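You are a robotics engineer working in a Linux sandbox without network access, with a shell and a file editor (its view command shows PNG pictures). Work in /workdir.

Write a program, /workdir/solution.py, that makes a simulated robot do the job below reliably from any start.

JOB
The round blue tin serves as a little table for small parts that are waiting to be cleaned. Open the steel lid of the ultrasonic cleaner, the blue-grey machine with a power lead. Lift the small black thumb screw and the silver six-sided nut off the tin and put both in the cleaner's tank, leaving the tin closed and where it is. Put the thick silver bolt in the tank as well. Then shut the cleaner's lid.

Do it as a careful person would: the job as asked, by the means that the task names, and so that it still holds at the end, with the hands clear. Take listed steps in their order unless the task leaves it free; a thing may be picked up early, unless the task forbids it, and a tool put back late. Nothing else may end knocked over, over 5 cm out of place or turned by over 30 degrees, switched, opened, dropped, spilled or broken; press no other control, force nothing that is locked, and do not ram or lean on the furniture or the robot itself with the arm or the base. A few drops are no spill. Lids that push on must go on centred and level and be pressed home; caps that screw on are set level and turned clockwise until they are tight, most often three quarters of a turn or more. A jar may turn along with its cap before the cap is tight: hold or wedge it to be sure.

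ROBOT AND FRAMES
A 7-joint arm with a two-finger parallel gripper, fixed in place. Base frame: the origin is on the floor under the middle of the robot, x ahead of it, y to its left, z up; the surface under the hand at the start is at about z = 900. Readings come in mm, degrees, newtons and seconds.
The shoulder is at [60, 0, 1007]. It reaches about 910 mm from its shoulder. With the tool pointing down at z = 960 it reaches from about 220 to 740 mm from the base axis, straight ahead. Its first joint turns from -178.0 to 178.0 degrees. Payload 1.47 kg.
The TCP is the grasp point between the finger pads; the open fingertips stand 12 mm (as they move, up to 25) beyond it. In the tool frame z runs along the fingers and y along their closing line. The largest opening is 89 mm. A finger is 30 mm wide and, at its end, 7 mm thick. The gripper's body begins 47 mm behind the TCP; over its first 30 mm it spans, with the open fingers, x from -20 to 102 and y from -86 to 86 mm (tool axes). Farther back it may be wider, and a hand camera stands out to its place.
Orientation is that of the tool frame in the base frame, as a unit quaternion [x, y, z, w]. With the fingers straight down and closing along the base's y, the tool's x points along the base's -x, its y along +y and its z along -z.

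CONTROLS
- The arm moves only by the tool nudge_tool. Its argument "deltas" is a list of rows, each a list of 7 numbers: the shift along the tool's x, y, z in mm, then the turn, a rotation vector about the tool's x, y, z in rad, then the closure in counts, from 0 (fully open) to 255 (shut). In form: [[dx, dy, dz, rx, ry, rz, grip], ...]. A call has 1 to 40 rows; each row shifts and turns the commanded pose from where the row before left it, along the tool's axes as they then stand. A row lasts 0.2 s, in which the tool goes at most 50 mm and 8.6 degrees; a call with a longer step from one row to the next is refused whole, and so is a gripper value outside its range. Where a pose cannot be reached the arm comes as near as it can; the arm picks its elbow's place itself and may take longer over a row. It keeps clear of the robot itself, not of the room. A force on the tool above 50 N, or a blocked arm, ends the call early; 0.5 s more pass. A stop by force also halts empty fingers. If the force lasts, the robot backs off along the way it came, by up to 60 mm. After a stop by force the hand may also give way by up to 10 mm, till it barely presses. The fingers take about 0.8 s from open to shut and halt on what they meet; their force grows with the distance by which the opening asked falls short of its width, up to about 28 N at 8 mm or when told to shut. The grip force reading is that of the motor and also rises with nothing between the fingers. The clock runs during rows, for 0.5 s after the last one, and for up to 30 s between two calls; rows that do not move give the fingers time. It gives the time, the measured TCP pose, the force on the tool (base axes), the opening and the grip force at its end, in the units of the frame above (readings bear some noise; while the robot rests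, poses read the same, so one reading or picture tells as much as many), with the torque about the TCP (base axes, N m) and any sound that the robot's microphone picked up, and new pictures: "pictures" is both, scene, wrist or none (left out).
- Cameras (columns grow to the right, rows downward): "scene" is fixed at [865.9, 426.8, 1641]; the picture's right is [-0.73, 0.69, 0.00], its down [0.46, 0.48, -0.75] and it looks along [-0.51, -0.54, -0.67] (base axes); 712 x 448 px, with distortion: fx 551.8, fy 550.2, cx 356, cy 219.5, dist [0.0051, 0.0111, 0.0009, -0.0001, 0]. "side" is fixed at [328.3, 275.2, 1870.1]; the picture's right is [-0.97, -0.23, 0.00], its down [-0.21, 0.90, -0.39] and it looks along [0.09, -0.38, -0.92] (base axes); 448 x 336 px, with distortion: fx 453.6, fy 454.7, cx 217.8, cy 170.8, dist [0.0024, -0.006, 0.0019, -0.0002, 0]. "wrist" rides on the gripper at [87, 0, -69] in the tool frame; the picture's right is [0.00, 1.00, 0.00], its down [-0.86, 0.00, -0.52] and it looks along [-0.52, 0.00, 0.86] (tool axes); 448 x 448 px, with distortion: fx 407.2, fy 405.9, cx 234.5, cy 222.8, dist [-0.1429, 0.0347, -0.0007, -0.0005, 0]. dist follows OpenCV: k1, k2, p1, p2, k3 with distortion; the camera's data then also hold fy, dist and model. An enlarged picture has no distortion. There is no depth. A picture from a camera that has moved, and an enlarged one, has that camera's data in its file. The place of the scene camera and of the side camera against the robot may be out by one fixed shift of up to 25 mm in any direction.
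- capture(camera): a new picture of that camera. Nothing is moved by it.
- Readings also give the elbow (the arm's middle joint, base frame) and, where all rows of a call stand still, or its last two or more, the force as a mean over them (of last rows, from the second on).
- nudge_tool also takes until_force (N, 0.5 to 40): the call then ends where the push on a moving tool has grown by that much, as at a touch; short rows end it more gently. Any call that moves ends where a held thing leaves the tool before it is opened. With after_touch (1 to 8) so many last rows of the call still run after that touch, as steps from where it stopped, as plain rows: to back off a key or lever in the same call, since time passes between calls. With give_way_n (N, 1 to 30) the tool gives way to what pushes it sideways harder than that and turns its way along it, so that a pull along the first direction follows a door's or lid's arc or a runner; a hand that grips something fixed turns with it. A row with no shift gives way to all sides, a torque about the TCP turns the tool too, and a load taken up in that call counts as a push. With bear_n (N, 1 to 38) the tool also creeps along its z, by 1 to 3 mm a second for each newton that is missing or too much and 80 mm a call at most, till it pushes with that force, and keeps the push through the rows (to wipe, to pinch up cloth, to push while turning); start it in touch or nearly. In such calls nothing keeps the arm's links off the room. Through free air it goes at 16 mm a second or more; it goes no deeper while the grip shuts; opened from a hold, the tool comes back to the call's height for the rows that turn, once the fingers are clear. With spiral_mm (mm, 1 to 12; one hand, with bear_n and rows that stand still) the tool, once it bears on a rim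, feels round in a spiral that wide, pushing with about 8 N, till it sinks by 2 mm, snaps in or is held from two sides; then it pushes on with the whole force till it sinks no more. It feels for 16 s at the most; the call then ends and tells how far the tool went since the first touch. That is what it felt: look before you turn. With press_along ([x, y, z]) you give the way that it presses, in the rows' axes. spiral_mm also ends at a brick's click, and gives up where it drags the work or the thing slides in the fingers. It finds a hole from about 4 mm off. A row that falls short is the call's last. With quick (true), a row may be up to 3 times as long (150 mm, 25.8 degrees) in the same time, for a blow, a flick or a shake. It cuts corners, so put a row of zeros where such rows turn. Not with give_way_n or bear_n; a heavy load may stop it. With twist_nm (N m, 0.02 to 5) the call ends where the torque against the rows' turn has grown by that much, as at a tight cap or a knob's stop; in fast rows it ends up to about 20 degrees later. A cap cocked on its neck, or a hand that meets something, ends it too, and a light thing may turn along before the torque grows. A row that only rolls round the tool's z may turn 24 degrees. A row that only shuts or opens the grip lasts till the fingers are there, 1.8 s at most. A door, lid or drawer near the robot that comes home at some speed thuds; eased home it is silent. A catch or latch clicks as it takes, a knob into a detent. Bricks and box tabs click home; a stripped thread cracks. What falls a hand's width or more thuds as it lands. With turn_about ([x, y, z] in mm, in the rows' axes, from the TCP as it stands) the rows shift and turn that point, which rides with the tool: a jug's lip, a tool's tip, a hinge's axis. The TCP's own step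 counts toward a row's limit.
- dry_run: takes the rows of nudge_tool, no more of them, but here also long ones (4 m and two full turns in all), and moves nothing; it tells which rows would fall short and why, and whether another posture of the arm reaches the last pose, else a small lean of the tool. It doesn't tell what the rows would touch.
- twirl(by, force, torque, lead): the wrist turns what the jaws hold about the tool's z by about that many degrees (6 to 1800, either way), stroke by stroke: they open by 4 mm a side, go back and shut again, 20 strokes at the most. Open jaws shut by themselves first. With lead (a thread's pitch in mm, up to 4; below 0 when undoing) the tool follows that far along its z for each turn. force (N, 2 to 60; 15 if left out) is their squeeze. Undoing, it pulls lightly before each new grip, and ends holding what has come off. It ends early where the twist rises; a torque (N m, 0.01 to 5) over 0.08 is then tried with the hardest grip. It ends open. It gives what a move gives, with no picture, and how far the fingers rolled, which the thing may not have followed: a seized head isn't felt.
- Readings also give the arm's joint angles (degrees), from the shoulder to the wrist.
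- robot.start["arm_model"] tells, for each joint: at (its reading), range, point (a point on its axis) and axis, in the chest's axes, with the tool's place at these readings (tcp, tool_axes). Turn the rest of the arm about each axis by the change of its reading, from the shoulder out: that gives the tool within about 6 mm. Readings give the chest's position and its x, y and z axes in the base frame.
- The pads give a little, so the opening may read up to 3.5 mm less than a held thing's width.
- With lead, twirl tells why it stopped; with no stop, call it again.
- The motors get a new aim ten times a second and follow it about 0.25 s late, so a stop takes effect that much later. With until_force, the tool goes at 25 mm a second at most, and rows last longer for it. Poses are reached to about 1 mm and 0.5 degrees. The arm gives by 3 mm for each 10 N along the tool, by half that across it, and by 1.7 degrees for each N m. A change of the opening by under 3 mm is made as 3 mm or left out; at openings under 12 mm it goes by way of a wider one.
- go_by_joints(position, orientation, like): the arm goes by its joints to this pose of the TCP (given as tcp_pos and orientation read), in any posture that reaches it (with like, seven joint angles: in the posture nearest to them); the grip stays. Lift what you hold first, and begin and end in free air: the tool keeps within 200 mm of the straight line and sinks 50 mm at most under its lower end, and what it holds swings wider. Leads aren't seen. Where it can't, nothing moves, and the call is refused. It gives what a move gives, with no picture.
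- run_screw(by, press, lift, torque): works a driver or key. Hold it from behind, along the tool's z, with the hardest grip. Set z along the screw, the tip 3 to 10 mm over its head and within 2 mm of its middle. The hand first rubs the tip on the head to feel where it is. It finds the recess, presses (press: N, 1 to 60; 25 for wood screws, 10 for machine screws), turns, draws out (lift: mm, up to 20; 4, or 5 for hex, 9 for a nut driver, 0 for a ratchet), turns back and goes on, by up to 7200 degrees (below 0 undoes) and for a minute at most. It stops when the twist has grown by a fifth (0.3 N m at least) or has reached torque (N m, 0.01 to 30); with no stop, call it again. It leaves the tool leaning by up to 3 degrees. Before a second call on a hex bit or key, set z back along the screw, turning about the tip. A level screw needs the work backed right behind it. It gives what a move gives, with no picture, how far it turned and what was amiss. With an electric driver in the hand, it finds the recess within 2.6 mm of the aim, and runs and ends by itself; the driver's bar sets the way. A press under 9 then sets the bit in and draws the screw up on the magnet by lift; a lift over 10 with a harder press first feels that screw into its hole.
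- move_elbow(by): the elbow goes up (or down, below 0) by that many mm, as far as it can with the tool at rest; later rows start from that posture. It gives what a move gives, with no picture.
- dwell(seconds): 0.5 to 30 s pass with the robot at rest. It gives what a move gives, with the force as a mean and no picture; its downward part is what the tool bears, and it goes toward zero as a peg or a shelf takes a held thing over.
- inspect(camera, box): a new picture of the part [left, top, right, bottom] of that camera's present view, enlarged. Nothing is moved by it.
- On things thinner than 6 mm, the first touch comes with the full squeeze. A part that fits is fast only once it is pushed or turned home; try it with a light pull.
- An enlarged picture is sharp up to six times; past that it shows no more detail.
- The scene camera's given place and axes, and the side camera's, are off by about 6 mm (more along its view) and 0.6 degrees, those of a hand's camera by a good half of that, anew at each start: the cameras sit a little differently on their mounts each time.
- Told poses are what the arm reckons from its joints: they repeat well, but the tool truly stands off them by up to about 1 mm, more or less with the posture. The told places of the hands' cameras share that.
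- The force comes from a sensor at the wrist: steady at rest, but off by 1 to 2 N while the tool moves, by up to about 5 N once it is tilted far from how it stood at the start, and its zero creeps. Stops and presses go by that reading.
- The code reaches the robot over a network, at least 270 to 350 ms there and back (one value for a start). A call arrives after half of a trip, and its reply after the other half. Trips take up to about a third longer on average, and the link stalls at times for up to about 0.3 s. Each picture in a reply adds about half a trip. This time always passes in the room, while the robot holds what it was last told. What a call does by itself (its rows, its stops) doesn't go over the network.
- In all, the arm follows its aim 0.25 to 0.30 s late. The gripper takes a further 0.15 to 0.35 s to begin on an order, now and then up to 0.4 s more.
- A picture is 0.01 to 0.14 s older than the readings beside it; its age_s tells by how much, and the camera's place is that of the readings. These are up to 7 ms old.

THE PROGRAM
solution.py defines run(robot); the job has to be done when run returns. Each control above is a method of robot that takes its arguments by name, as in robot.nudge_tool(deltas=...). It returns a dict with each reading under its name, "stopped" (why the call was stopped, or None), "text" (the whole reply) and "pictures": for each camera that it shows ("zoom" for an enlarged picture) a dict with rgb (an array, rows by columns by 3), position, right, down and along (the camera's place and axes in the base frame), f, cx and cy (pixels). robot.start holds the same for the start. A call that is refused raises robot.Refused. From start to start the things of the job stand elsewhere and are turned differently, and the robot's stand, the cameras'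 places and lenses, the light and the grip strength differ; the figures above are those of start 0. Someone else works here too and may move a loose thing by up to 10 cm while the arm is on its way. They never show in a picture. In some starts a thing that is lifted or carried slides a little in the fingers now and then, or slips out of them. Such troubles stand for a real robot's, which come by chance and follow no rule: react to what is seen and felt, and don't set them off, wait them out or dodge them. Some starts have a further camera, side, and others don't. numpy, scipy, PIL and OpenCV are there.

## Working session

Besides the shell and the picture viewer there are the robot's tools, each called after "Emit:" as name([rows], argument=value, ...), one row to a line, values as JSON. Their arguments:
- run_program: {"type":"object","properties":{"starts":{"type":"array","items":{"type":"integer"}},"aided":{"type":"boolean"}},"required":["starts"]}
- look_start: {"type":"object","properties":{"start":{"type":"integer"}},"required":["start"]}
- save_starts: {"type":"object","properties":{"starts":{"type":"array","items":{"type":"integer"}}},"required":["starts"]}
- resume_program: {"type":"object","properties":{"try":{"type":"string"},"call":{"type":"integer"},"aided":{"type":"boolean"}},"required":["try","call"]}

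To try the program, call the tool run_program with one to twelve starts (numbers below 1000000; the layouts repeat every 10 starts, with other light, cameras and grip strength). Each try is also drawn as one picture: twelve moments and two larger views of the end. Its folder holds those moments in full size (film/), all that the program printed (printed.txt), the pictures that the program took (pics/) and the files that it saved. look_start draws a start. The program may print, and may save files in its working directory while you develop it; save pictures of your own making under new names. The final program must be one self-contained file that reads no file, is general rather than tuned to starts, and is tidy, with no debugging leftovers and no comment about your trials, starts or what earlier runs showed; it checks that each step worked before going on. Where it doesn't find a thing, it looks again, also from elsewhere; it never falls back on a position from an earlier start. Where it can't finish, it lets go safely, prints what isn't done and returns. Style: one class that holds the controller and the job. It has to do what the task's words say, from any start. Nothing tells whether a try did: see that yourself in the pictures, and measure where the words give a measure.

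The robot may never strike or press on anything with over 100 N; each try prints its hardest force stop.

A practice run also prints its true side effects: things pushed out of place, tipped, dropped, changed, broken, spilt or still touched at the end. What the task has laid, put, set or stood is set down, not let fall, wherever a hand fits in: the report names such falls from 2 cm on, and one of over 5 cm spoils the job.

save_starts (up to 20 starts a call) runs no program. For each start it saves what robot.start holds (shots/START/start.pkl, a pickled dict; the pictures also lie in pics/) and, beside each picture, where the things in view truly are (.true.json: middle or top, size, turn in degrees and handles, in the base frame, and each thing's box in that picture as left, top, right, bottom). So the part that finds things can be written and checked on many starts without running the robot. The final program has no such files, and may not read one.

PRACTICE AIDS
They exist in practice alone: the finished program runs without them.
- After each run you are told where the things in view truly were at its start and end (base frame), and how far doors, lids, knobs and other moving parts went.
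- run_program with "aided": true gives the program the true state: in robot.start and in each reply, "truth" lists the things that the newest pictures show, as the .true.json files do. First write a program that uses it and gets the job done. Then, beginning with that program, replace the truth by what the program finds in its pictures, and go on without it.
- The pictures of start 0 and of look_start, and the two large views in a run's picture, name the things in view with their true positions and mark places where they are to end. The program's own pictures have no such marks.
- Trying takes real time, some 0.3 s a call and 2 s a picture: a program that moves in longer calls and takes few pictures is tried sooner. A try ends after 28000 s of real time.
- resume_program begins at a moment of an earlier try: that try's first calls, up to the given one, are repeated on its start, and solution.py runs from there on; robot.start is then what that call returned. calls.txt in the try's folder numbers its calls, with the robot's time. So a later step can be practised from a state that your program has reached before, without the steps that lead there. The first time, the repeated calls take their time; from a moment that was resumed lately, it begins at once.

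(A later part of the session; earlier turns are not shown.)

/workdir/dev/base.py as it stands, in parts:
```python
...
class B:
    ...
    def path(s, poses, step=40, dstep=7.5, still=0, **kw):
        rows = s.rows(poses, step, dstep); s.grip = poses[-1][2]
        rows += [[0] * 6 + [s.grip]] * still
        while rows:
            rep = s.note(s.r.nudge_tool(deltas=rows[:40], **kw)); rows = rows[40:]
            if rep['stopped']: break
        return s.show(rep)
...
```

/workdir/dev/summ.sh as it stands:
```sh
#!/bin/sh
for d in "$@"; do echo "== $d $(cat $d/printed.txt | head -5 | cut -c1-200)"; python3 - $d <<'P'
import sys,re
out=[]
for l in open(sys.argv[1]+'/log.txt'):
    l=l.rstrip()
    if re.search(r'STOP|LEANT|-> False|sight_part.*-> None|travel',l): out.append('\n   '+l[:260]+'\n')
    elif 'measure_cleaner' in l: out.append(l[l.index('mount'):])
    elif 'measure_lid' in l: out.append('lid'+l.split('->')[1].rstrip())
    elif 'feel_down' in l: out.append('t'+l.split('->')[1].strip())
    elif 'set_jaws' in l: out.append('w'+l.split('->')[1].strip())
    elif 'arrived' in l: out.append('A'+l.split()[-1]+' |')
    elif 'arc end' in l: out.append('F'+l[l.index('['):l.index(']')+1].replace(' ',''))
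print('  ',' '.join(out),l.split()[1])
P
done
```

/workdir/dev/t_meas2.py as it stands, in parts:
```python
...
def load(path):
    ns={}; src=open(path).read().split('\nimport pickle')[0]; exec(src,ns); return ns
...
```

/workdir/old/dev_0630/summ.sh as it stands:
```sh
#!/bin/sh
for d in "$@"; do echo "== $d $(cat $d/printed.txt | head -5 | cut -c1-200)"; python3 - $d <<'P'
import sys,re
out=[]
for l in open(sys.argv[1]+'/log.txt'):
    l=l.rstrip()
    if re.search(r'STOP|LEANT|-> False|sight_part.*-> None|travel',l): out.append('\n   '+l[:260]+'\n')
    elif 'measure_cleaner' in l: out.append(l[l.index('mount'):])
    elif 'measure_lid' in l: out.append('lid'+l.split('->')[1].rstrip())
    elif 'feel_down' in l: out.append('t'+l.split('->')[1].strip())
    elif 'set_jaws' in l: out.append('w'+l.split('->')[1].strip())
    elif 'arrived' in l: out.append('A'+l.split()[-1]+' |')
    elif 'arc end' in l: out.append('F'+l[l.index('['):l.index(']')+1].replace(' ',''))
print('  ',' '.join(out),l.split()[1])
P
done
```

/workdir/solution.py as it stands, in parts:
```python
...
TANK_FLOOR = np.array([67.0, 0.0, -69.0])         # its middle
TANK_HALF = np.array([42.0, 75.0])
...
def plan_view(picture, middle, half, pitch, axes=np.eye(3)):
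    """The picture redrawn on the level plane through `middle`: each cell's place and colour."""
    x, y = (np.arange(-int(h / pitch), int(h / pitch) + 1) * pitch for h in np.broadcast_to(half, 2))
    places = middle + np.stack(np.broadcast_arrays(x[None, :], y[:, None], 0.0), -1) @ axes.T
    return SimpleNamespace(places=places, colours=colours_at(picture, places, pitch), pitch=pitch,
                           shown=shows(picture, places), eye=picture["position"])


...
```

Emit:
run_program(starts=[30,31,32,33,34,35,36,37,38,39])

```text
start 30: the program ran to its end; ended at 266 s after 138 calls; force stops 0; side effects: none; picture: runs/016_start30/film.png
truly, at the start (base frame, mm): cleaner lid middle [396.0, 65.0, 1030.0], turned to -0.0 degrees (shut 0.0, open 100.0); small thumb screw middle [650.0, 34.0, 936.0], turned 90.0 degrees; nut middle [650.0, 70.0, 927.0], turned 90.0 degrees; bolt middle [709.0, -32.0, 909.0], turned 89.0 degrees; paste wax tin middle [650.0, 50.0, 910.0], turned 90.0 degrees; cleaner lead middle [403.0, -127.0, 914.0]; cleaner plug middle [313.0, -180.0, 952.0], turned 90.0 degrees; nuts drawer middle [325.0, -305.0, 1027.0], slid to 0.0 (shut 0.0, open 85.0); wax tin lid middle [650.0, 50.0, 919.0], turned 90.0 degrees; shims drawer middle [325.0, -305.0, 982.0], slid to 0.0 (shut 0.0, open 85.0); nylon cleaning brush middle [510.0, -240.0, 908.0], turned 174.0 degrees; swivels drawer middle [325.0, -305.0, 937.0], slid to 0.0 (shut 0.0, open 85.0); washers drawer middle [325.0, -380.0, 1027.0], slid to 0.0 (shut 0.0, open 85.0)
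truly, at the end (base frame, mm): cleaner lid middle [316.0, 65.0, 1097.0], turned to 99.8 degrees (shut 0.0, open 100.0); small thumb screw middle [414.0, 42.0, 974.0], turned 90.0 degrees; cleaner tank middle [395.0, 65.0, 992.0], turned 90.0 degrees; nut middle [412.0, 111.0, 965.0], turned 64.0 degrees; bolt middle [709.0, -32.0, 909.0], turned 89.0 degrees; paste wax tin middle [650.0, 50.0, 910.0], turned 90.0 degrees
truly, parts that move: cleaner lid turns from 0 (shut) to 100 (open) degrees: -0 at the start, -0 to 99.8 on the way, 99.8 at the end; nuts drawer slides from 0 (shut) to 85 (open) mm: 0 at the start, 0 to 0 on the way, 0 at the end; shims drawer slides from 0 (shut) to 85 (open) mm: 0 at the start, 0 to 0 on the way, 0 at the end; swivels drawer slides from 0 (shut) to 85 (open) mm: 0 at the start, 0 to 0 on the way, 0 at the end; washers drawer slides from 0 (shut) to 85 (open) mm: 0 at the start, 0 to 0 on the way, 0 at the end; cleaner start key slides from 0 (shut) to 3 (open) mm: -0 at the start, -0 to -0 on the way, -0 at the end; kitchen scale tare button slides from 0 (shut) to 2 (open) mm: -0 at the start, -0 to -0 on the way, -0 at the end; studs drawer slides from 0 (shut) to 85 (open) mm: 0 at the start, 0 to 0 on the way, 0 at the end
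Stopped: the nut is nowhere to be seen. Not done: put the nut in the tank, put the bolt in the tank, shut the lid.

start 31: the program ran to its end; ended at 257 s after 121 calls; force stops 0; side effects: none; picture: runs/016_start31/film.png
truly, at the start (base frame, mm): cleaner lid middle [199.0, 432.0, 1030.0], turned to -0.0 degrees (shut 0.0, open 100.0); small thumb screw middle [400.0, 590.0, 936.0], turned 135.0 degrees; nut middle [375.0, 615.0, 927.0], turned 135.0 degrees; bolt middle [496.0, 385.0, 909.0], turned -12.0 degrees; paste wax tin middle [389.0, 601.0, 910.0], turned 135.0 degrees; nuts drawer middle [410.0, 120.0, 1027.0], slid to 0.0 (shut 0.0, open 85.0); cleaner plug middle [313.0, 200.0, 952.0], turned 135.0 degrees; cleaner lead middle [340.0, 301.0, 914.0]; cleaner start key middle [219.0, 512.0, 972.0], slid to -0.0 (shut 0.0, open 3.0)
truly, at the end (base frame, mm): cleaner lid middle [199.0, 432.0, 1030.0], turned to -0.0 degrees (shut 0.0, open 100.0); small thumb screw middle [229.0, 428.0, 974.0], turned 117.0 degrees; nut middle [182.0, 475.0, 965.0], turned 104.0 degrees; bolt middle [196.0, 435.0, 970.0], turned 44.0 degrees; paste wax tin middle [389.0, 601.0, 910.0], turned 135.0 degrees; cleaner start key middle [219.0, 512.0, 972.0], slid to -0.0 (shut 0.0, open 3.0); cleaner plug middle [313.0, 200.0, 952.0], turned 135.0 degrees; cleaner lead middle [340.0, 301.0, 914.0]; nuts drawer middle [410.0, 120.0, 1027.0], slid to 0.0 (shut 0.0, open 85.0)
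truly, parts that move: cleaner lid turns from 0 (shut) to 100 (open) degrees: -0 at the start, -0 to 98.9 on the way, -0 at the end; nuts drawer slides from 0 (shut) to 85 (open) mm: 0 at the start, 0 to 0 on the way, 0 at the end; cleaner start key slides from 0 (shut) to 3 (open) mm: -0 at the start, -0 to -0 on the way, -0 at the end; kitchen scale tare button slides from 0 (shut) to 2 (open) mm: -0 at the start, -0 to -0 on the way, -0 at the end; shims drawer slides from 0 (shut) to 85 (open) mm: 0 at the start, 0 to 0 on the way, 0 at the end; swivels drawer slides from 0 (shut) to 85 (open) mm: 0 at the start, 0 to 0 on the way, 0 at the end; jags drawer slides from 0 (shut) to 85 (open) mm: 0 at the start, 0 to 0 on the way, 0 at the end

start 32: the program ran to its end; ended at 243 s after 114 calls; force stops 0; side effects: none; picture: runs/016_start32/film.png
truly, at the start (base frame, mm): cleaner lid middle [199.0, 432.0, 1030.0], turned to -0.0 degrees (shut 0.0, open 100.0); small thumb screw middle [400.0, 590.0, 936.0], turned 135.0 degrees; nut middle [375.0, 615.0, 927.0], turned 135.0 degrees; bolt middle [316.0, 554.0, 909.0], turned 27.0 degrees; paste wax tin middle [389.0, 601.0, 910.0], turned 135.0 degrees; cleaner start key middle [219.0, 512.0, 972.0], slid to -0.0 (shut 0.0, open 3.0)
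truly, at the end (base frame, mm): cleaner lid middle [199.0, 432.0, 1030.0], turned to -0.0 degrees (shut 0.0, open 100.0); small thumb screw middle [228.0, 427.0, 974.0], turned 118.0 degrees; nut middle [182.0, 475.0, 965.0], turned 105.0 degrees; bolt middle [189.0, 439.0, 970.0], turned 44.0 degrees; paste wax tin middle [389.0, 601.0, 910.0], turned 135.0 degrees; cleaner start key middle [219.0, 512.0, 972.0], slid to -0.0 (shut 0.0, open 3.0); cleaner plug middle [313.0, 200.0, 952.0], turned 135.0 degrees; cleaner lead middle [340.0, 301.0, 914.0]; nuts drawer middle [410.0, 120.0, 1027.0], slid to 0.0 (shut 0.0, open 85.0)
truly, parts that move: cleaner lid turns from 0 (shut) to 100 (open) degrees: -0 at the start, -0 to 99.9 on the way, -0 at the end; cleaner start key slides from 0 (shut) to 3 (open) mm: -0 at the start, -0 to -0 on the way, -0 at the end; nuts drawer slides from 0 (shut) to 85 (open) mm: 0 at the start, 0 to 0 on the way, 0 at the end; shims drawer slides from 0 (shut) to 85 (open) mm: 0 at the start, 0 to 0 on the way, 0 at the end; swivels drawer slides from 0 (shut) to 85 (open) mm: 0 at the start, 0 to 0 on the way, 0 at the end; kitchen scale tare button slides from 0 (shut) to 2 (open) mm: -0 at the start, -0 to -0 on the way, -0 at the end; washers drawer slides from 0 (shut) to 85 (open) mm: 0 at the start, 0 to 0 on the way, 0 at the end; studs drawer slides from 0 (shut) to 85 (open) mm: 0 at the start, 0 to 0 on the way, 0 at the end

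start 33: the program ran to its end; ended at 259 s after 116 calls; force stops 0; side effects: none; picture: runs/016_start33/film.png
truly, at the start (base frame, mm): cleaner lid middle [269.0, 361.0, 1030.0], turned to -0.0 degrees (shut 0.0, open 100.0); small thumb screw middle [471.0, 519.0, 936.0], turned 135.0 degrees; nut middle [445.0, 544.0, 927.0], turned 135.0 degrees; bolt middle [393.0, 593.0, 909.0], turned -11.0 degrees; paste wax tin middle [460.0, 530.0, 910.0], turned 135.0 degrees; nuts drawer middle [481.0, 49.0, 1027.0], slid to 0.0 (shut 0.0, open 85.0); cleaner plug middle [384.0, 129.0, 952.0], turned 135.0 degrees; shims drawer middle [481.0, 49.0, 982.0], slid to 0.0 (shut 0.0, open 85.0); washers drawer middle [534.0, -4.0, 1027.0], slid to 0.0 (shut 0.0, open 85.0); swivels drawer middle [481.0, 49.0, 937.0], slid to 0.0 (shut 0.0, open 85.0); studs drawer middle [534.0, -4.0, 982.0], slid to 0.0 (shut 0.0, open 85.0); cleaner lead middle [411.0, 231.0, 914.0]; small parts cabinet middle [531.0, -7.0, 979.0], turned 135.0 degrees; screws drawer middle [587.0, -57.0, 1027.0], slid to 0.0 (shut 0.0, open 85.0); jags drawer middle [534.0, -4.0, 937.0], slid to 0.0 (shut 0.0, open 85.0)
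truly, at the end (base frame, mm): cleaner lid middle [269.0, 361.0, 1030.0], turned to -0.0 degrees (shut 0.0, open 100.0); small thumb screw middle [301.0, 358.0, 974.0], turned 135.0 degrees; nut middle [253.0, 404.0, 965.0], turned 105.0 degrees; bolt middle [265.0, 364.0, 970.0], turned 44.0 degrees; paste wax tin middle [460.0, 530.0, 910.0], turned 135.0 degrees; cleaner start key middle [290.0, 441.0, 972.0], slid to -0.0 (shut 0.0, open 3.0); cleaner plug middle [384.0, 129.0, 952.0], turned 135.0 degrees; cleaner lead middle [411.0, 231.0, 914.0]; nuts drawer middle [481.0, 49.0, 1027.0], slid to 0.0 (shut 0.0, open 85.0)
truly, parts that move: cleaner lid turns from 0 (shut) to 100 (open) degrees: -0 at the start, -0 to 99.9 on the way, -0 at the end; nuts drawer slides from 0 (shut) to 85 (open) mm: 0 at the start, 0 to 0 on the way, 0 at the end; shims drawer slides from 0 (shut) to 85 (open) mm: 0 at the start, 0 to 0 on the way, 0 at the end; washers drawer slides from 0 (shut) to 85 (open) mm: 0 at the start, 0 to 0 on the way, 0 at the end; swivels drawer slides from 0 (shut) to 85 (open) mm: 0 at the start, 0 to 0 on the way, 0 at the end; studs drawer slides from 0 (shut) to 85 (open) mm: 0 at the start, 0 to 0 on the way, 0 at the end; screws drawer slides from 0 (shut) to 85 (open) mm: 0 at the start, 0 to 0 on the way, 0 at the end; jags drawer slides from 0 (shut) to 85 (open) mm: 0 at the start, 0 to 0 on the way, 0 at the end

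start 34: the program ran to its end; ended at 267 s after 120 calls; force stops 0; side effects: none; picture: runs/016_start34/film.png
truly, at the start (base frame, mm): cleaner lid middle [396.0, 165.0, 1030.0], turned to -0.0 degrees (shut 0.0, open 100.0); small thumb screw middle [650.0, 134.0, 936.0], turned 90.0 degrees; nut middle [650.0, 170.0, 927.0], turned 90.0 degrees; bolt middle [736.0, -4.0, 909.0], turned 166.0 degrees; paste wax tin middle [650.0, 150.0, 910.0], turned 90.0 degrees; cleaner start key middle [466.0, 207.0, 972.0], slid to -0.0 (shut 0.0, open 3.0); wax tin lid middle [650.0, 150.0, 919.0], turned 90.0 degrees; cleaner lead middle [403.0, -27.0, 914.0]
truly, at the end (base frame, mm): cleaner lid middle [396.0, 165.0, 1030.0], turned to -0.0 degrees (shut 0.0, open 100.0); small thumb screw middle [416.0, 142.0, 974.0], turned 71.0 degrees; nut middle [418.0, 207.0, 965.0], turned 58.0 degrees; bolt middle [393.0, 180.0, 970.0], turned 180.0 degrees; paste wax tin middle [650.0, 150.0, 910.0], turned 90.0 degrees; cleaner start key middle [466.0, 207.0, 972.0], slid to -0.0 (shut 0.0, open 3.0); cleaner plug middle [313.0, -80.0, 952.0], turned 90.0 degrees; cleaner lead middle [403.0, -27.0, 914.0]; nuts drawer middle [325.0, -205.0, 1027.0], slid to 0.0 (shut 0.0, open 85.0)
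truly, parts that move: cleaner lid turns from 0 (shut) to 100 (open) degrees: -0 at the start, -0 to 99.7 on the way, -0 at the end; cleaner start key slides from 0 (shut) to 3 (open) mm: -0 at the start, -0 to -0 on the way, -0 at the end; nuts drawer slides from 0 (shut) to 85 (open) mm: 0 at the start, 0 to 0 on the way, 0 at the end; shims drawer slides from 0 (shut) to 85 (open) mm: 0 at the start, 0 to 0 on the way, 0 at the end; swivels drawer slides from 0 (shut) to 85 (open) mm: 0 at the start, 0 to 0 on the way, 0 at the end; kitchen scale tare button slides from 0 (shut) to 2 (open) mm: -0 at the start, -0 to -0 on the way, -0 at the end; washers drawer slides from 0 (shut) to 85 (open) mm: 0 at the start, 0 to 0 on the way, 0 at the end; studs drawer slides from 0 (shut) to 85 (open) mm: 0 at the start, 0 to 0 on the way, 0 at the end

start 35: the program ran to its end; ended at 256 s after 114 calls; force stops 0; side effects: none; picture: runs/016_start35/film.png
truly, at the start (base frame, mm): cleaner lid middle [305.0, 397.0, 1030.0], turned to -0.0 degrees (shut 0.0, open 100.0); small thumb screw middle [506.0, 555.0, 936.0], turned 135.0 degrees; nut middle [481.0, 580.0, 927.0], turned 135.0 degrees; bolt middle [535.0, 332.0, 909.0], turned -27.0 degrees; paste wax tin middle [495.0, 566.0, 910.0], turned 135.0 degrees; cleaner start key middle [325.0, 476.0, 972.0], slid to -0.0 (shut 0.0, open 3.0)
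truly, at the end (base frame, mm): cleaner lid middle [305.0, 397.0, 1030.0], turned to -0.0 degrees (shut 0.0, open 100.0); small thumb screw middle [341.0, 392.0, 967.0], turned 157.0 degrees; nut middle [283.0, 436.0, 965.0], turned 107.0 degrees; bolt middle [300.0, 400.0, 970.0], turned 44.0 degrees; paste wax tin middle [495.0, 566.0, 910.0], turned 135.0 degrees; cleaner start key middle [325.0, 476.0, 972.0], slid to -0.0 (shut 0.0, open 3.0); cleaner plug middle [419.0, 165.0, 952.0], turned 135.0 degrees; cleaner lead middle [446.0, 266.0, 914.0]; nuts drawer middle [516.0, 85.0, 1027.0], slid to 0.0 (shut 0.0, open 85.0)
truly, parts that move: cleaner lid turns from 0 (shut) to 100 (open) degrees: -0 at the start, -0 to 99.7 on the way, -0 at the end; cleaner start key slides from 0 (shut) to 3 (open) mm: -0 at the start, -0 to -0 on the way, -0 at the end; nuts drawer slides from 0 (shut) to 85 (open) mm: 0 at the start, 0 to 0 on the way, 0 at the end; shims drawer slides from 0 (shut) to 85 (open) mm: 0 at the start, 0 to 0 on the way, 0 at the end; swivels drawer slides from 0 (shut) to 85 (open) mm: 0 at the start, 0 to 0 on the way, 0 at the end; kitchen scale tare button slides from 0 (shut) to 2 (open) mm: -0 at the start, -0 to -0 on the way, -0 at the end; washers drawer slides from 0 (shut) to 85 (open) mm: 0 at the start, 0 to 0 on the way, 0 at the end; studs drawer slides from 0 (shut) to 85 (open) mm: 0 at the start, 0 to 0 on the way, 0 at the end

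start 36: the program ran to its end; ended at 263 s after 119 calls; force stops 0; side effects: none; picture: runs/016_start36/film.png
truly, at the start (base frame, mm): cleaner lid middle [326.0, -234.0, 1030.0], turned to -0.0 degrees (shut 0.0, open 100.0); small thumb screw middle [484.0, -436.0, 936.0], turned 45.0 degrees; nut middle [509.0, -410.0, 927.0], turned 45.0 degrees; bolt middle [254.0, -466.0, 909.0], turned 33.0 degrees; paste wax tin middle [495.0, -424.0, 910.0], turned 45.0 degrees; nuts drawer middle [14.0, -445.0, 1027.0], slid to 0.0 (shut 0.0, open 85.0); cleaner plug middle [94.0, -349.0, 952.0], turned 45.0 degrees; shims drawer middle [14.0, -445.0, 982.0], slid to 0.0 (shut 0.0, open 85.0); washers drawer middle [-39.0, -498.0, 1027.0], slid to 0.0 (shut 0.0, open 85.0); swivels drawer middle [14.0, -445.0, 937.0], slid to 0.0 (shut 0.0, open 85.0); cleaner lead middle [195.0, -375.0, 914.0]; studs drawer middle [-39.0, -498.0, 982.0], slid to 0.0 (shut 0.0, open 85.0); small parts cabinet middle [-42.0, -495.0, 979.0], turned 45.0 degrees; screws drawer middle [-92.0, -551.0, 1027.0], slid to 0.0 (shut 0.0, open 85.0); jags drawer middle [-39.0, -498.0, 937.0], slid to 0.0 (shut 0.0, open 85.0); nylon cleaning brush middle [191.0, -530.0, 908.0], turned 129.0 degrees
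truly, at the end (base frame, mm): cleaner lid middle [326.0, -234.0, 1030.0], turned to -0.0 degrees (shut 0.0, open 100.0); small thumb screw middle [323.0, -264.0, 974.0], turned 45.0 degrees; nut middle [369.0, -215.0, 965.0], turned 19.0 degrees; bolt middle [333.0, -223.0, 970.0], turned 133.0 degrees; paste wax tin middle [495.0, -424.0, 910.0], turned 45.0 degrees; cleaner start key middle [405.0, -254.0, 972.0], slid to -0.0 (shut 0.0, open 3.0); cleaner plug middle [94.0, -349.0, 952.0], turned 45.0 degrees; cleaner lead middle [195.0, -375.0, 914.0]; nuts drawer middle [14.0, -445.0, 1027.0], slid to 0.0 (shut 0.0, open 85.0)
truly, parts that move: cleaner lid turns from 0 (shut) to 100 (open) degrees: -0 at the start, -0 to 99.4 on the way, -0 at the end; nuts drawer slides from 0 (shut) to 85 (open) mm: 0 at the start, 0 to 0 on the way, 0 at the end; shims drawer slides from 0 (shut) to 85 (open) mm: 0 at the start, 0 to 0 on the way, 0 at the end; washers drawer slides from 0 (shut) to 85 (open) mm: 0 at the start, 0 to 0 on the way, 0 at the end; swivels drawer slides from 0 (shut) to 85 (open) mm: 0 at the start, 0 to 0 on the way, 0 at the end; studs drawer slides from 0 (shut) to 85 (open) mm: 0 at the start, 0 to 0 on the way, 0 at the end; screws drawer slides from 0 (shut) to 85 (open) mm: 0 at the start, 0 to 0 on the way, 0 at the end; jags drawer slides from 0 (shut) to 85 (open) mm: 0 at the start, 0 to 0 on the way, 0 at the end

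start 37: the program ran to its end; ended at 263 s after 121 calls; force stops 0; side effects: none; picture: runs/016_start37/film.png
truly, at the start (base frame, mm): cleaner lid middle [199.0, 432.0, 1030.0], turned to -0.0 degrees (shut 0.0, open 100.0); small thumb screw middle [400.0, 590.0, 936.0], turned 135.0 degrees; nut middle [375.0, 615.0, 927.0], turned 135.0 degrees; bolt middle [496.0, 410.0, 909.0], turned -35.0 degrees; paste wax tin middle [389.0, 601.0, 910.0], turned 135.0 degrees; cleaner plug middle [313.0, 200.0, 952.0], turned 135.0 degrees; cleaner start key middle [219.0, 512.0, 972.0], slid to -0.0 (shut 0.0, open 3.0); nuts drawer middle [410.0, 120.0, 1027.0], slid to 0.0 (shut 0.0, open 85.0); cleaner lead middle [340.0, 301.0, 914.0]; shims drawer middle [410.0, 120.0, 982.0], slid to 0.0 (shut 0.0, open 85.0); swivels drawer middle [410.0, 120.0, 937.0], slid to 0.0 (shut 0.0, open 85.0); washers drawer middle [463.0, 67.0, 1027.0], slid to 0.0 (shut 0.0, open 85.0)
truly, at the end (base frame, mm): cleaner lid middle [199.0, 432.0, 1030.0], turned to -0.0 degrees (shut 0.0, open 100.0); small thumb screw middle [228.0, 428.0, 974.0], turned 118.0 degrees; nut middle [175.0, 467.0, 965.0], turned 109.0 degrees; bolt middle [191.0, 440.0, 970.0], turned 44.0 degrees; paste wax tin middle [389.0, 601.0, 910.0], turned 135.0 degrees; cleaner start key middle [219.0, 512.0, 972.0], slid to -0.0 (shut 0.0, open 3.0); cleaner plug middle [313.0, 200.0, 952.0], turned 135.0 degrees; cleaner lead middle [340.0, 301.0, 914.0]; nuts drawer middle [410.0, 120.0, 1027.0], slid to 0.0 (shut 0.0, open 85.0)
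truly, parts that move: cleaner lid turns from 0 (shut) to 100 (open) degrees: -0 at the start, -0 to 99.5 on the way, -0 at the end; cleaner start key slides from 0 (shut) to 3 (open) mm: -0 at the start, -0 to -0 on the way, -0 at the end; nuts drawer slides from 0 (shut) to 85 (open) mm: 0 at the start, 0 to 0 on the way, 0 at the end; shims drawer slides from 0 (shut) to 85 (open) mm: 0 at the start, 0 to 0 on the way, 0 at the end; swivels drawer slides from 0 (shut) to 85 (open) mm: 0 at the start, 0 to 0 on the way, 0 at the end; washers drawer slides from 0 (shut) to 85 (open) mm: 0 at the start, 0 to 0 on the way, 0 at the end; kitchen scale tare button slides from 0 (shut) to 2 (open) mm: -0 at the start, -0 to -0 on the way, -0 at the end; studs drawer slides from 0 (shut) to 85 (open) mm: 0 at the start, 0 to 0 on the way, 0 at the end

start 38: the program ran to its end; ended at 259 s after 119 calls; force stops 0; side effects: none; picture: runs/016_start38/film.png
truly, at the start (base frame, mm): cleaner lid middle [397.0, -163.0, 1030.0], turned to -0.0 degrees (shut 0.0, open 100.0); small thumb screw middle [554.0, -365.0, 936.0], turned 45.0 degrees; nut middle [580.0, -340.0, 927.0], turned 45.0 degrees; bolt middle [481.0, -248.0, 909.0], turned -133.0 degrees; paste wax tin middle [566.0, -354.0, 910.0], turned 45.0 degrees; nuts drawer middle [85.0, -375.0, 1027.0], slid to 0.0 (shut 0.0, open 85.0); washers drawer middle [32.0, -428.0, 1027.0], slid to 0.0 (shut 0.0, open 85.0); shims drawer middle [85.0, -375.0, 982.0], slid to 0.0 (shut 0.0, open 85.0); studs drawer middle [32.0, -428.0, 982.0], slid to 0.0 (shut 0.0, open 85.0); screws drawer middle [-21.0, -481.0, 1027.0], slid to 0.0 (shut 0.0, open 85.0); cleaner plug middle [165.0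, -278.0, 952.0], turned 45.0 degrees; swivels drawer middle [85.0, -375.0, 937.0], slid to 0.0 (shut 0.0, open 85.0); small parts cabinet middle [29.0, -425.0, 979.0], turned 45.0 degrees; jags drawer middle [32.0, -428.0, 937.0], slid to 0.0 (shut 0.0, open 85.0); cleaner lead middle [266.0, -304.0, 914.0]; nylon cleaning brush middle [262.0, -460.0, 908.0], turned 129.0 degrees
truly, at the end (base frame, mm): cleaner lid middle [397.0, -163.0, 1030.0], turned to -0.0 degrees (shut 0.0, open 100.0); small thumb screw middle [394.0, -194.0, 974.0], turned 27.0 degrees; nut middle [438.0, -148.0, 965.0], turned 15.0 degrees; bolt middle [399.0, -156.0, 970.0], turned 133.0 degrees; paste wax tin middle [566.0, -354.0, 910.0], turned 45.0 degrees; cleaner start key middle [476.0, -184.0, 972.0], slid to -0.0 (shut 0.0, open 3.0); cleaner plug middle [165.0, -278.0, 952.0], turned 45.0 degrees; cleaner lead middle [266.0, -304.0, 914.0]; nuts drawer middle [85.0, -375.0, 1027.0], slid to 0.0 (shut 0.0, open 85.0)
truly, parts that move: cleaner lid turns from 0 (shut) to 100 (open) degrees: -0 at the start, -0 to 99.3 on the way, -0 at the end; nuts drawer slides from 0 (shut) to 85 (open) mm: 0 at the start, 0 to 0 on the way, 0 at the end; washers drawer slides from 0 (shut) to 85 (open) mm: 0 at the start, 0 to 0 on the way, 0 at the end; shims drawer slides from 0 (shut) to 85 (open) mm: 0 at the start, 0 to 0 on the way, 0 at the end; studs drawer slides from 0 (shut) to 85 (open) mm: 0 at the start, 0 to 0 on the way, 0 at the end; screws drawer slides from 0 (shut) to 85 (open) mm: 0 at the start, 0 to 0 on the way, 0 at the end; swivels drawer slides from 0 (shut) to 85 (open) mm: 0 at the start, 0 to 0 on the way, 0 at the end; jags drawer slides from 0 (shut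) to 85 (open) mm: 0 at the start, 0 to 0 on the way, 0 at the end

start 39: the program ran to its end; ended at 261 s after 120 calls; force stops 0; side effects: none; picture: runs/016_start39/film.png
truly, at the start (base frame, mm): cleaner lid middle [396.0, 65.0, 1030.0], turned to -0.0 degrees (shut 0.0, open 100.0); small thumb screw middle [650.0, 35.0, 936.0], turned 90.0 degrees; nut middle [650.0, 70.0, 927.0], turned 90.0 degrees; bolt middle [550.0, -84.0, 909.0], turned 47.0 degrees; paste wax tin middle [650.0, 50.0, 910.0], turned 90.0 degrees; nuts drawer middle [325.0, -305.0, 1027.0], slid to 0.0 (shut 0.0, open 85.0); cleaner plug middle [313.0, -180.0, 952.0], turned 90.0 degrees; shims drawer middle [325.0, -305.0, 982.0], slid to 0.0 (shut 0.0, open 85.0); washers drawer middle [325.0, -380.0, 1027.0], slid to 0.0 (shut 0.0, open 85.0); cleaner lead middle [404.0, -127.0, 914.0]; swivels drawer middle [325.0, -305.0, 937.0], slid to 0.0 (shut 0.0, open 85.0); studs drawer middle [325.0, -380.0, 982.0], slid to 0.0 (shut 0.0, open 85.0); cleaner start key middle [467.0, 107.0, 972.0], slid to -0.0 (shut 0.0, open 3.0); small parts cabinet middle [321.0, -380.0, 979.0], turned 90.0 degrees; screws drawer middle [325.0, -455.0, 1027.0], slid to 0.0 (shut 0.0, open 85.0); nylon cleaning brush middle [510.0, -240.0, 908.0], turned 174.0 degrees
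truly, at the end (base frame, mm): cleaner lid middle [396.0, 65.0, 1030.0], turned to -0.0 degrees (shut 0.0, open 100.0); small thumb screw middle [414.0, 41.0, 974.0], turned 91.0 degrees; nut middle [414.0, 108.0, 965.0], turned 59.0 degrees; bolt middle [394.0, 70.0, 970.0], turned -1.0 degrees; paste wax tin middle [650.0, 50.0, 910.0], turned 90.0 degrees; cleaner start key middle [467.0, 107.0, 972.0], slid to -0.0 (shut 0.0, open 3.0); cleaner plug middle [313.0, -180.0, 952.0], turned 90.0 degrees; cleaner lead middle [404.0, -127.0, 914.0]; nuts drawer middle [325.0, -305.0, 1027.0], slid to 0.0 (shut 0.0, open 85.0)
truly, parts that move: cleaner lid turns from 0 (shut) to 100 (open) degrees: -0 at the start, -0 to 99.6 on the way, -0 at the end; nuts drawer slides from 0 (shut) to 85 (open) mm: 0 at the start, 0 to 0 on the way, 0 at the end; shims drawer slides from 0 (shut) to 85 (open) mm: 0 at the start, 0 to 0 on the way, 0 at the end; washers drawer slides from 0 (shut) to 85 (open) mm: 0 at the start, 0 to 0 on the way, 0 at the end; swivels drawer slides from 0 (shut) to 85 (open) mm: 0 at the start, 0 to 0 on the way, 0 at the end; studs drawer slides from 0 (shut) to 85 (open) mm: 0 at the start, 0 to 0 on the way, 0 at the end; cleaner start key slides from 0 (shut) to 3 (open) mm: -0 at the start, -0 to -0 on the way, -0 at the end; screws drawer slides from 0 (shut) to 85 (open) mm: 0 at the start, 0 to 0 on the way, 0 at the end
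```

```bash
cd /workdir; cat runs/016_start30/log.txt | cut -c1-220; dev/summ.sh runs/016_*; cat dev/mont.py
```

```text
8 #0 unwind [374.5, 71.5, 1243.9] z[0.37, 0.08, -0.93] -> True [12, -39, 0, 112, 0, 85, 0]
25 #7 measure_cleaner [432.0, 66.0, 1051.0] 0.0 -> True hinge [326.9, 65.3, 1030.0] hd -0.2 mount [3.1, -1.7, -3.0] bench 900.0
36 #7 set_jaws 0.0 -> 24.0 
  arc end F [1.3, 1.6, 1.7] 24.0
49 #7 swing_lid 98.0 -> None felt 98
53 #8 measure_lid -> 96.5 
90 #18 survey -> None [649.7, 50.8, 923.0][[230, 0], [430, -3], [345, -199], [115, -199], [115, 199], [345, 199], [374, -348], [230, -440], [224, 434]]
98 #22 sight_part thumb screw [649.7, 50.8, 923.0] -> <[649.6, 34.4, 945.0] h22 n24 hd0 obs2> 
98 #22 plan_grasp <[649.6, 34.4, 945.0] h22 n24 hd0 obs2> n0 -> <G [649.6, 34.4, 948.5] z[0.0, 0.0, -1.0] hd0 w16 sh0> 
109 #22 unwind [649.1, 33.8, 1008.2] z[0.0, -0.01, -1.0] -> True [3, 23, 0, 80, 0, 77, 3]
114 #22 feel_down [649.6, 34.4, 948.5] z[0.0, 0.0, -1.0] -> 0.3 
117 #22 set_jaws 0.0 -> 16.0 
119 #22 pick <G [649.6, 34.4, 948.5] z[0.0, 0.0, -1.0] hd0 w16 sh0> -> True 
119 #22 tank_pose thumb screw <G [649.6, 34.4, 948.5] z[0.0, 0.0, -1.0] hd0 w16 sh0> -> ([413.8, 41.1, 986.0] z[-0.0, -0.0, -1.0]) 
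129 #22 feel_down [413.8, 41.1, 986.0] z[-0.0, -0.0, -1.0] -> 3.3 
138 #23 arrived thumb screw -> True area 378
144 #27 sight_part nut [649.9, 49.9, 923.0] -> <[649.5, 71.1, 927.0] h4 n36 hd29 obs1> 
144 #27 plan_grasp <[649.5, 71.1, 927.0] h4 n36 hd29 obs1> n0 -> <G [649.5, 71.1, 948.5] z[0.0, 0.0, -1.0] hd29 w16 sh0> 
159 #27 feel_down [649.5, 71.1, 948.5] z[0.0, 0.0, -1.0] -> 0.2 
162 #27 set_jaws 0.0 -> 16.3 
164 #27 pick <G [649.5, 71.1, 948.5] z[0.0, 0.0, -1.0] hd29 w16 sh0> -> True 
164 #27 tank_pose nut <G [649.5, 71.1, 948.5] z[0.0, 0.0, -1.0] hd29 w16 sh0> -> ([414.0, 99.2, 984.8] z[0.0, 0.31, -0.95]) 
173 #27 feel_down [414.0, 99.2, 984.8] z[0.0, 0.31, -0.95] -> 9.5 
182 #28 arrived nut -> False area 448
186 #30 sight_part nut [649.5, 71.1, 927.0] -> None 
  changes 1 [[384, 36], [659, 31], [655, 71], [383, 119], [576, 216], [613, 217]]
192 #33 sight_part nut [658.7, 30.8, 908.0] -> None 
195 #35 sight_part nut [575.7, 215.8, 908.0] -> None 
198 #37 sight_part nut [612.7, 216.8, 908.0] -> None 
  changes 2 [[638, 32], [643, 72]]
205 #40 sight_part nut [637.7, 31.9, 908.0] -> None 
207 #42 sight_part nut [642.7, 71.9, 908.0] -> None 
  changes 3 [[650, 47], [649, 84]]
214 #45 sight_part nut [650.3, 46.5, 908.0] -> None 
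217 #47 sight_part nut [649.3, 83.5, 908.0] -> None 
  changes 4 [[412, 57], [662, 41], [408, 142], [257, 142], [299, 102], [213, -213]]
225 #50 sight_part nut [661.6, 41.2, 908.0] -> None 
231 #52 sight_part nut [212.6, -212.8, 908.0] -> None 
  changes 5 [[408, 87], [457, 58]]
  changes 6 [[648, 14], [650, 67], [498, -4]]
246 #56 sight_part nut [647.8, 13.7, 908.0] -> None 
249 #58 sight_part nut [497.8, -4.3, 908.0] -> None 
  changes 7 []
  changes 8 []
  changes 9 []
== runs/016_start30 Stopped: the nut is nowhere to be seen. Not done: put the nut in the tank, put the bolt in the tank, shut the lid.
   mount [3.1, -1.7, -3.0] bench 900.0 w24.0 F[1.3,1.6,1.7] lid 96.5 t0.3 w16.0 t3.3 A378 | t0.2 w16.3 t9.5 
   182 #28 arrived nut -> False area 448
 
   186 #30 sight_part nut [649.5, 71.1, 927.0] -> None
 
   192 #33 sight_part nut [658.7, 30.8, 908.0] -> None
 
   195 #35 sight_part nut [575.7, 215.8, 908.0] -> None
 
   198 #37 sight_part nut [612.7, 216.8, 908.0] -> None
 
   205 #40 sight_part nut [637.7, 31.9, 908.0] -> None
 
   207 #42 sight_part nut [642.7, 71.9, 908.0] -> None
 
   214 #45 sight_part nut [650.3, 46.5, 908.0] -> None
 
   217 #47 sight_part nut [649.3, 83.5, 908.0] -> None
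 
   225 #50 sight_part nut [661.6, 41.2, 908.0] -> None
 
   231 #52 sight_part nut [212.6, -212.8, 908.0] -> None
 
   246 #56 sight_part nut [647.8, 13.7, 908.0] -> None
 
   249 #58 sight_part nut [497.8, -4.3, 908.0] -> None
 9
== runs/016_start31 
   mount [-3.3, -3.3, -5.9] bench 900.0 w24.1 F[-5.4,5.2,2.9] lid 96.0 t-1.9 w16.4 t1.7 A409 | t-2.0 w16.0 t3.9 A611 | t-1.5 w9.6 t0.2 A1706 | w24.1 F[-5.9,-4.6,-2.0] lid 0.5 #41
== runs/016_start32 
   mount [-3.0, 3.8, -3.0] bench 900.0 w23.9 F[0.0,-0.5,4.7] lid 97.0 t-0.3 w16.3 t2.9 A415 | t-0.3 w16.3 t5.2 A780 | t0.2 w9.7 t0.3 A1740 | w23.9 F[-0.5,-5.3,-1.0] lid 1.0 #35
== runs/016_start33 
   mount [-0.7, -2.3, -6.9] bench 899.5 w24.1 F[-3.5,3.9,3.8] lid 97.0 t0.1 w16.0 t4.3 A414 | t0.2 w16.4 t4.6 A785 | t0.3 w10.0 t4.5 A1719 | w24.1 F[-3.3,-0.8,0.4] lid 0.0 #36
== runs/016_start34 
   mount [-1.8, -0.8, 3.0] bench 900.0 w23.9 F[0.4,-0.4,3.7] lid 97.0 t-0.2 w16.3 t2.6 A413 | t-0.2 w16.3 t9.4 A778 | t-0.3 w10.1 t8.0 A1666 | w23.9 F[-2.6,-1.1,0.2] lid 0.0 #38
== runs/016_start35 
   mount [-1.5, 1.1, -1.5] bench 900.0 w24.1 F[2.6,-2.4,3.5] lid 96.5 t-0.5 w16.5 t3.4 A365 | t-0.6 w16.5 t9.0 A694 | t-0.3 w9.6 t1.4 A1647 | w24.1 F[-1.2,-4.4,-0.4] lid 0.5 #35
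== runs/016_start36 
   mount [-1.1, 1.9, 0.0] bench 900.0 w24.0 F[-0.3,0.3,5.1] 
     STOP {} 48.4 [235.8, -144.5, 1195.2] time: 48.4 | tcp_pos: [235.8, -144.5, 1195.2] | orientation: [0.911, -0.376, 0.156, 0.064] | contact_force: [0.5, 0.5, -0.2] | wrist_torque: [-0.06, 0.05, -0.04] | opening: 49.5 | grasp_force: 0.0 | joint angles: [-81.2, 
 lid 96.5 t-0.8 w16.0 t2.5 A417 | t-0.8 w16.5 t8.6 A777 | t-0.7 w9.5 t0.5 A1652 | w24.0 F[-4.4,2.7,-0.4] lid 1.0 #37
== runs/016_start37 
   mount [-0.9, -0.9, 1.5] bench 900.0 w24.0 F[-3.3,4.6,3.1] lid 96.5 t-0.3 w16.3 t3.5 A419 | t-0.1 w16.0 t9.2 A727 | t-0.2 w9.6 t1.5 A1614 | w24.0 F[-3.8,-0.6,-0.6] lid 0.5 #41
== runs/016_start38 
   mount [1.7, 2.5, 4.4] bench 900.0 w23.9 F[-1.6,-0.8,6.1] lid 96.5 t-0.2 w16.4 t3.2 A414 | t-0.3 w16.0 t9.0 A769 | t-0.4 w9.5 t5.2 A1664 | w23.9 F[-5.5,1.2,0.4] lid 1.0 #38
== runs/016_start39 
   mount [0.2, 0.2, -5.9] bench 900.0 w24.0 F[0.8,-0.7,1.5] lid 97.0 t-0.3 w16.0 t3.2 A404 | t-0.4 w16.0 t9.2 A716 | t-0.3 w9.6 t1.7 A1700 | w24.0 F[-2.5,2.1,0.3] lid 1.5 #38
import sys,cv2,numpy as np,pickle
# mont.py out cols size files...
out,cols,size=sys.argv[1],int(sys.argv[2]),int(sys.argv[3])
ims=[]
for f in sys.argv[4:]:
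    im=pickle.load(open(f,'rb'))['pic']['rgb'][:,:,::-1].copy() if f.endswith('pkl') else cv2.imread(f)
    k=size/max(im.shape[:2]); im=cv2.resize(im,None,fx=k,fy=k,interpolation=cv2.INTER_AREA if k<1 else cv2.INTER_CUBIC)
    c=np.zeros((size,size,3),np.uint8); c[:im.shape[0],:im.shape[1]]=im[:size,:size]
    cv2.putText(c,'/'.join(f.split('/')[1:])[-34:],(3,14),0,0.45,(0,255,255),1); ims.append((c,im.shape[0]))
h=max(i[1] for i in ims); ims=[i[0][:h] for i in ims]
while len(ims)%cols: ims.append(ims[0]*0)
cv2.imwrite(out,np.vstack([np.hstack(ims[i:i+cols]) for i in range(0,len(ims),cols)]))
```

```bash
cd /workdir; ls runs/016_start30/*.pkl | head -40; cat > dev/t_tank.py <<'E'
import sys,glob,re,pickle
exec(open('solution.py').read().split('import pickle, time')[0])
def tank_pics(d):
    log=open(d+'/log.txt').read()
    ns=[int(m) for m in re.findall(r'#(\d+) arrived',log)]
    e=int(re.search(r'#(\d+) measure_lid',log).group(1))+1
    L=lambda n: pickle.load(open(d+'/%03d_look.pkl'%n,'rb'))
    return L(e),[L(n) for n in ns]
def views(e,p,pitch=1.0,half=TANK_HALF+6):
    mid=e['hinge']+e['axes']@TANK_FLOOR
    return [plan_view(s['pic'],mid,half,pitch,e['axes']) for s in (e,p)]
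def show(v): return np.uint8(np.clip(np.exp(v.colours)-12,0,255))[...,::-1]
if __name__=='__main__':
    rows=[]
    for d in sys.argv[1:]:
        e,ps=tank_pics(d); row=[show(views(e,e,0.5)[0])]
        for p in ps[:3]:
            a,b=views(e,p,0.5); row.append(show(b))
        for p in ps[:3]:
            a,b=views(e,p,0.5); row.append(np.uint8(np.clip(128+400*(b.colours-a.colours),0,255))[...,::-1])
        while len(row)<7: row.append(row[0]*0)
        rows.append(np.hstack(row))
    cv2.imwrite('m.png',np.vstack(rows))
E
python dev/t_tank.py runs/016_start30 runs/016_start31 runs/016_start32
```

```text
runs/016_start30/001_look.pkl
runs/016_start30/002_look.pkl
runs/016_start30/003_enlarge.pkl
runs/016_start30/004_look.pkl
runs/016_start30/005_enlarge.pkl
runs/016_start30/006_look.pkl
runs/016_start30/007_enlarge.pkl
runs/016_start30/008_look.pkl
runs/016_start30/009_look.pkl
runs/016_start30/010_look.pkl
runs/016_start30/011_look.pkl
runs/016_start30/012_look.pkl
runs/016_start30/013_look.pkl
runs/016_start30/014_look.pkl
runs/016_start30/015_look.pkl
runs/016_start30/016_look.pkl
runs/016_start30/017_look.pkl
runs/016_start30/018_look.pkl
runs/016_start30/019_look.pkl
runs/016_start30/020_enlarge.pkl
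runs/016_start30/021_look.pkl
runs/016_start30/022_enlarge.pkl
runs/016_start30/023_look.pkl
runs/016_start30/024_look.pkl
runs/016_start30/025_enlarge.pkl
runs/016_start30/026_look.pkl
runs/016_start30/027_enlarge.pkl
runs/016_start30/028_look.pkl
runs/016_start30/029_look.pkl
runs/016_start30/030_enlarge.pkl
runs/016_start30/031_look.pkl
runs/016_start30/032_look.pkl
runs/016_start30/033_enlarge.pkl
runs/016_start30/034_look.pkl
runs/016_start30/035_enlarge.pkl
runs/016_start30/036_look.pkl
runs/016_start30/037_enlarge.pkl
runs/016_start30/038_look.pkl
runs/016_start30/039_look.pkl
runs/016_start30/040_enlarge.pkl
```

View /workdir/m.png

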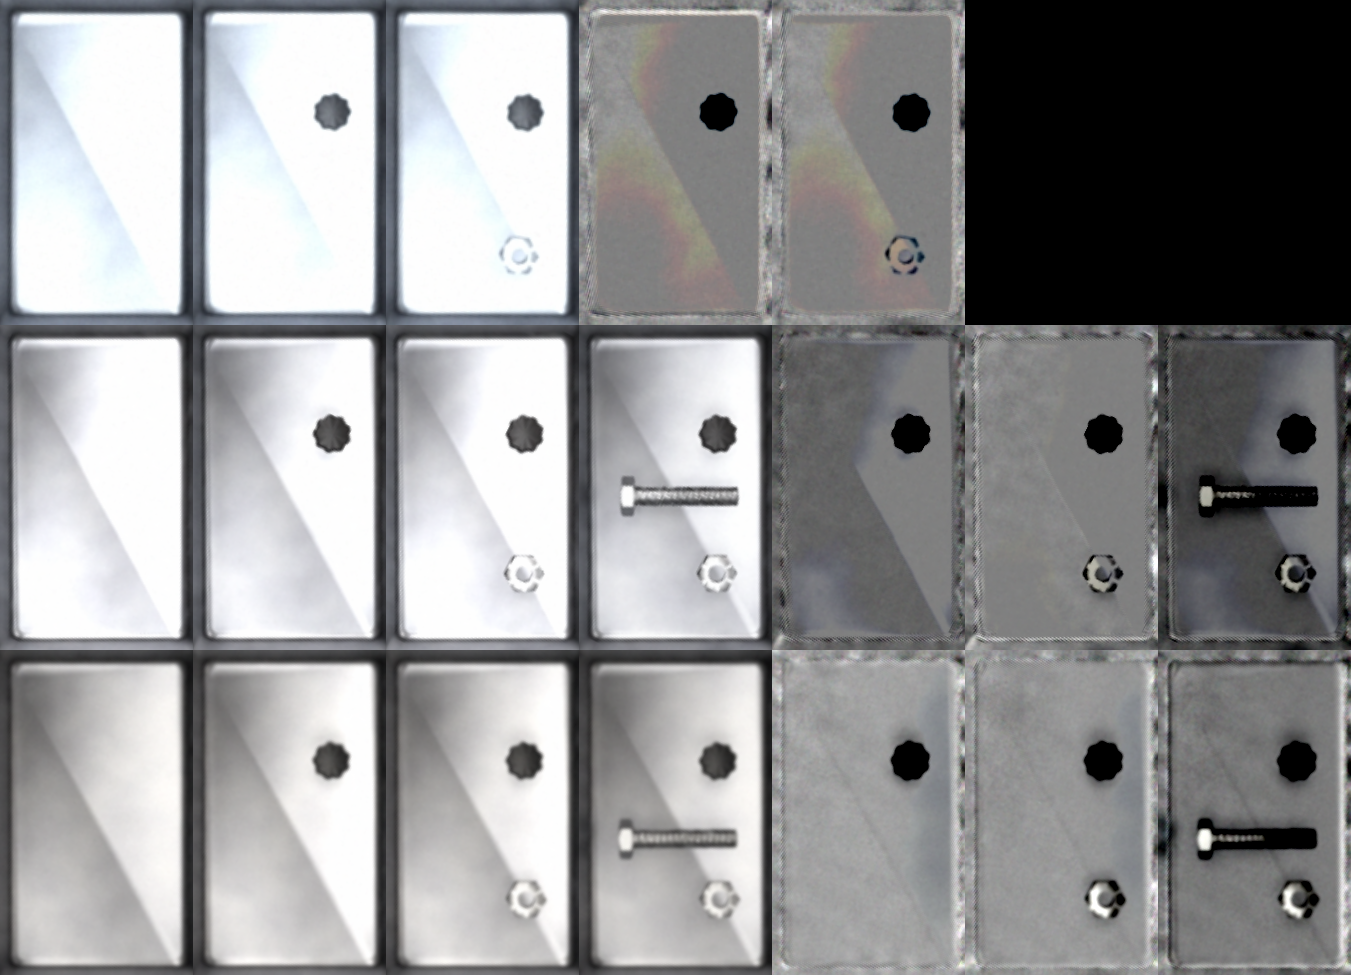

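```bash
cd /workdir; cat > dev/t_tank2.py <<'E'
import sys,os
exec(open('dev/t_tank.py').read().split("if __name__")[0])
data=[]
for d in sorted(glob.glob('runs/0*')):
    if not os.path.exists(d+'/log.txt'): continue
    try:
        e,ps=tank_pics(d)
    except Exception as ex: continue
    log=open(d+'/log.txt').read()
    res=re.findall(r'arrived (.*?) -> (\w+) ?(?:area (\d+))?',log)
    if not ps or e.get('hinge') is None: continue
    data.append((d,e,ps,res))
pickle.dump(data,open('/tmp/tank.pkl','wb'))
print(len(data),sum(len(x[2]) for x in data))
for d,e,ps,res in data: print(d,[(r[0][-3:],r[1][0],r[2]) for r in res])
E
python dev/t_tank2.py
```

```text
27 136
runs/012_start0 [('rew', 'F', '0'), ('rew', 'T', '438'), ('nut', 'F', '442'), ('olt', 'F', '435'), ('olt', 'F', '445'), ('olt', 'T', '1346')]
runs/012_start1 [('rew', 'F', '0'), ('nut', 'F', '0'), ('nut', 'F', '0'), ('nut', 'T', '283'), ('olt', 'T', '1007')]
runs/012_start3 [('rew', 'F', '0'), ('nut', 'F', '0'), ('olt', 'F', '0')]
runs/012_start4 [('rew', 'F', '0'), ('nut', 'F', '0'), ('nut', 'F', '0'), ('nut', 'T', '249'), ('olt', 'F', '254'), ('olt', 'F', '244'), ('olt', 'T', '1208')]
runs/012_start5 [('rew', 'F', '0'), ('rew', 'F', '0'), ('rew', 'T', '375'), ('nut', 'F', '365'), ('nut', 'F', '369'), ('nut', 'T', '696'), ('olt', 'F', '701'), ('olt', 'F', '704')]
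runs/013_start0 [('rew', 'F', '0'), ('rew', 'T', '186'), ('nut', 'F', '187'), ('nut', 'F', '187'), ('olt', 'F', '187'), ('olt', 'F', '190'), ('olt', 'T', '1079')]
runs/013_start1 [('rew', 'F', '0'), ('rew', 'T', '385'), ('nut', 'F', '384'), ('olt', 'F', '380'), ('olt', 'F', '385'), ('olt', 'T', '1334')]
runs/013_start3 [('rew', 'F', '0'), ('nut', 'F', '0'), ('olt', 'F', '0'), ('olt', 'F', '0'), ('olt', 'T', '926')]
runs/013_start4 [('rew', 'F', '0'), ('rew', 'F', '0'), ('nut', 'T', '326'), ('olt', 'F', '331')]
runs/014_start100 [('rew', 'F', '0'), ('nut', 'F', '0'), ('nut', 'T', '354'), ('olt', 'F', '345'), ('olt', 'F', '354'), ('olt', 'F', '349'), ('olt', 'T', '1288')]
runs/014_start102 [('rew', 'F', '0'), ('rew', 'F', '0'), ('rew', 'T', '446'), ('nut', 'F', '450'), ('olt', 'F', '446')]
runs/014_start105 [('rew', 'F', '0'), ('rew', 'F', '0'), ('rew', 'F', '0'), ('rew', 'F', '0'), ('rew', 'T', '373'), ('nut', 'F', '359'), ('nut', 'F', '366'), ('nut', 'F', '365'), ('nut', 'T', '542'), ('olt', 'F', '561'), ('olt', 'T', '1335')]
runs/014_start106 [('rew', 'F', '0'), ('rew', 'T', '196'), ('nut', 'F', '193'), ('olt', 'F', '198'), ('olt', 'T', '1127')]
runs/015_start102 [('rew', 'F', '0'), ('rew', 'F', '0'), ('rew', 'F', '0'), ('rew', 'T', '395'), ('nut', 'T', '575'), ('olt', 'F', '633'), ('olt', 'F', '627'), ('olt', 'F', '625'), ('olt', 'T', '1523')]
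runs/015_start105 [('rew', 'F', '0'), ('rew', 'F', '0'), ('rew', 'F', '0'), ('nut', 'F', '0'), ('nut', 'F', '0'), ('nut', 'F', '0'), ('olt', 'T', '876')]
runs/015_start106 [('rew', 'F', '0'), ('nut', 'T', '318'), ('olt', 'F', '320'), ('olt', 'F', '316'), ('olt', 'T', '986')]
runs/015_start107 [('rew', 'F', '0'), ('rew', 'F', '0'), ('rew', 'F', '0'), ('rew', 'F', '0'), ('nut', 'T', '313'), ('olt', 'F', '321'), ('olt', 'T', '896')]
runs/016_start30 [('rew', 'T', '378'), ('nut', 'F', '448')]
runs/016_start31 [('rew', 'T', '409'), ('nut', 'T', '611'), ('olt', 'T', '1706')]
runs/016_start32 [('rew', 'T', '415'), ('nut', 'T', '780'), ('olt', 'T', '1740')]
runs/016_start33 [('rew', 'T', '414'), ('nut', 'T', '785'), ('olt', 'T', '1719')]
runs/016_start34 [('rew', 'T', '413'), ('nut', 'T', '778'), ('olt', 'T', '1666')]
runs/016_start35 [('rew', 'T', '365'), ('nut', 'T', '694'), ('olt', 'T', '1647')]
runs/016_start36 [('rew', 'T', '417'), ('nut', 'T', '777'), ('olt', 'T', '1652')]
runs/016_start37 [('rew', 'T', '419'), ('nut', 'T', '727'), ('olt', 'T', '1614')]
runs/016_start38 [('rew', 'T', '414'), ('nut', 'T', '769'), ('olt', 'T', '1664')]
runs/016_start39 [('rew', 'T', '404'), ('nut', 'T', '716'), ('olt', 'T', '1700')]
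```

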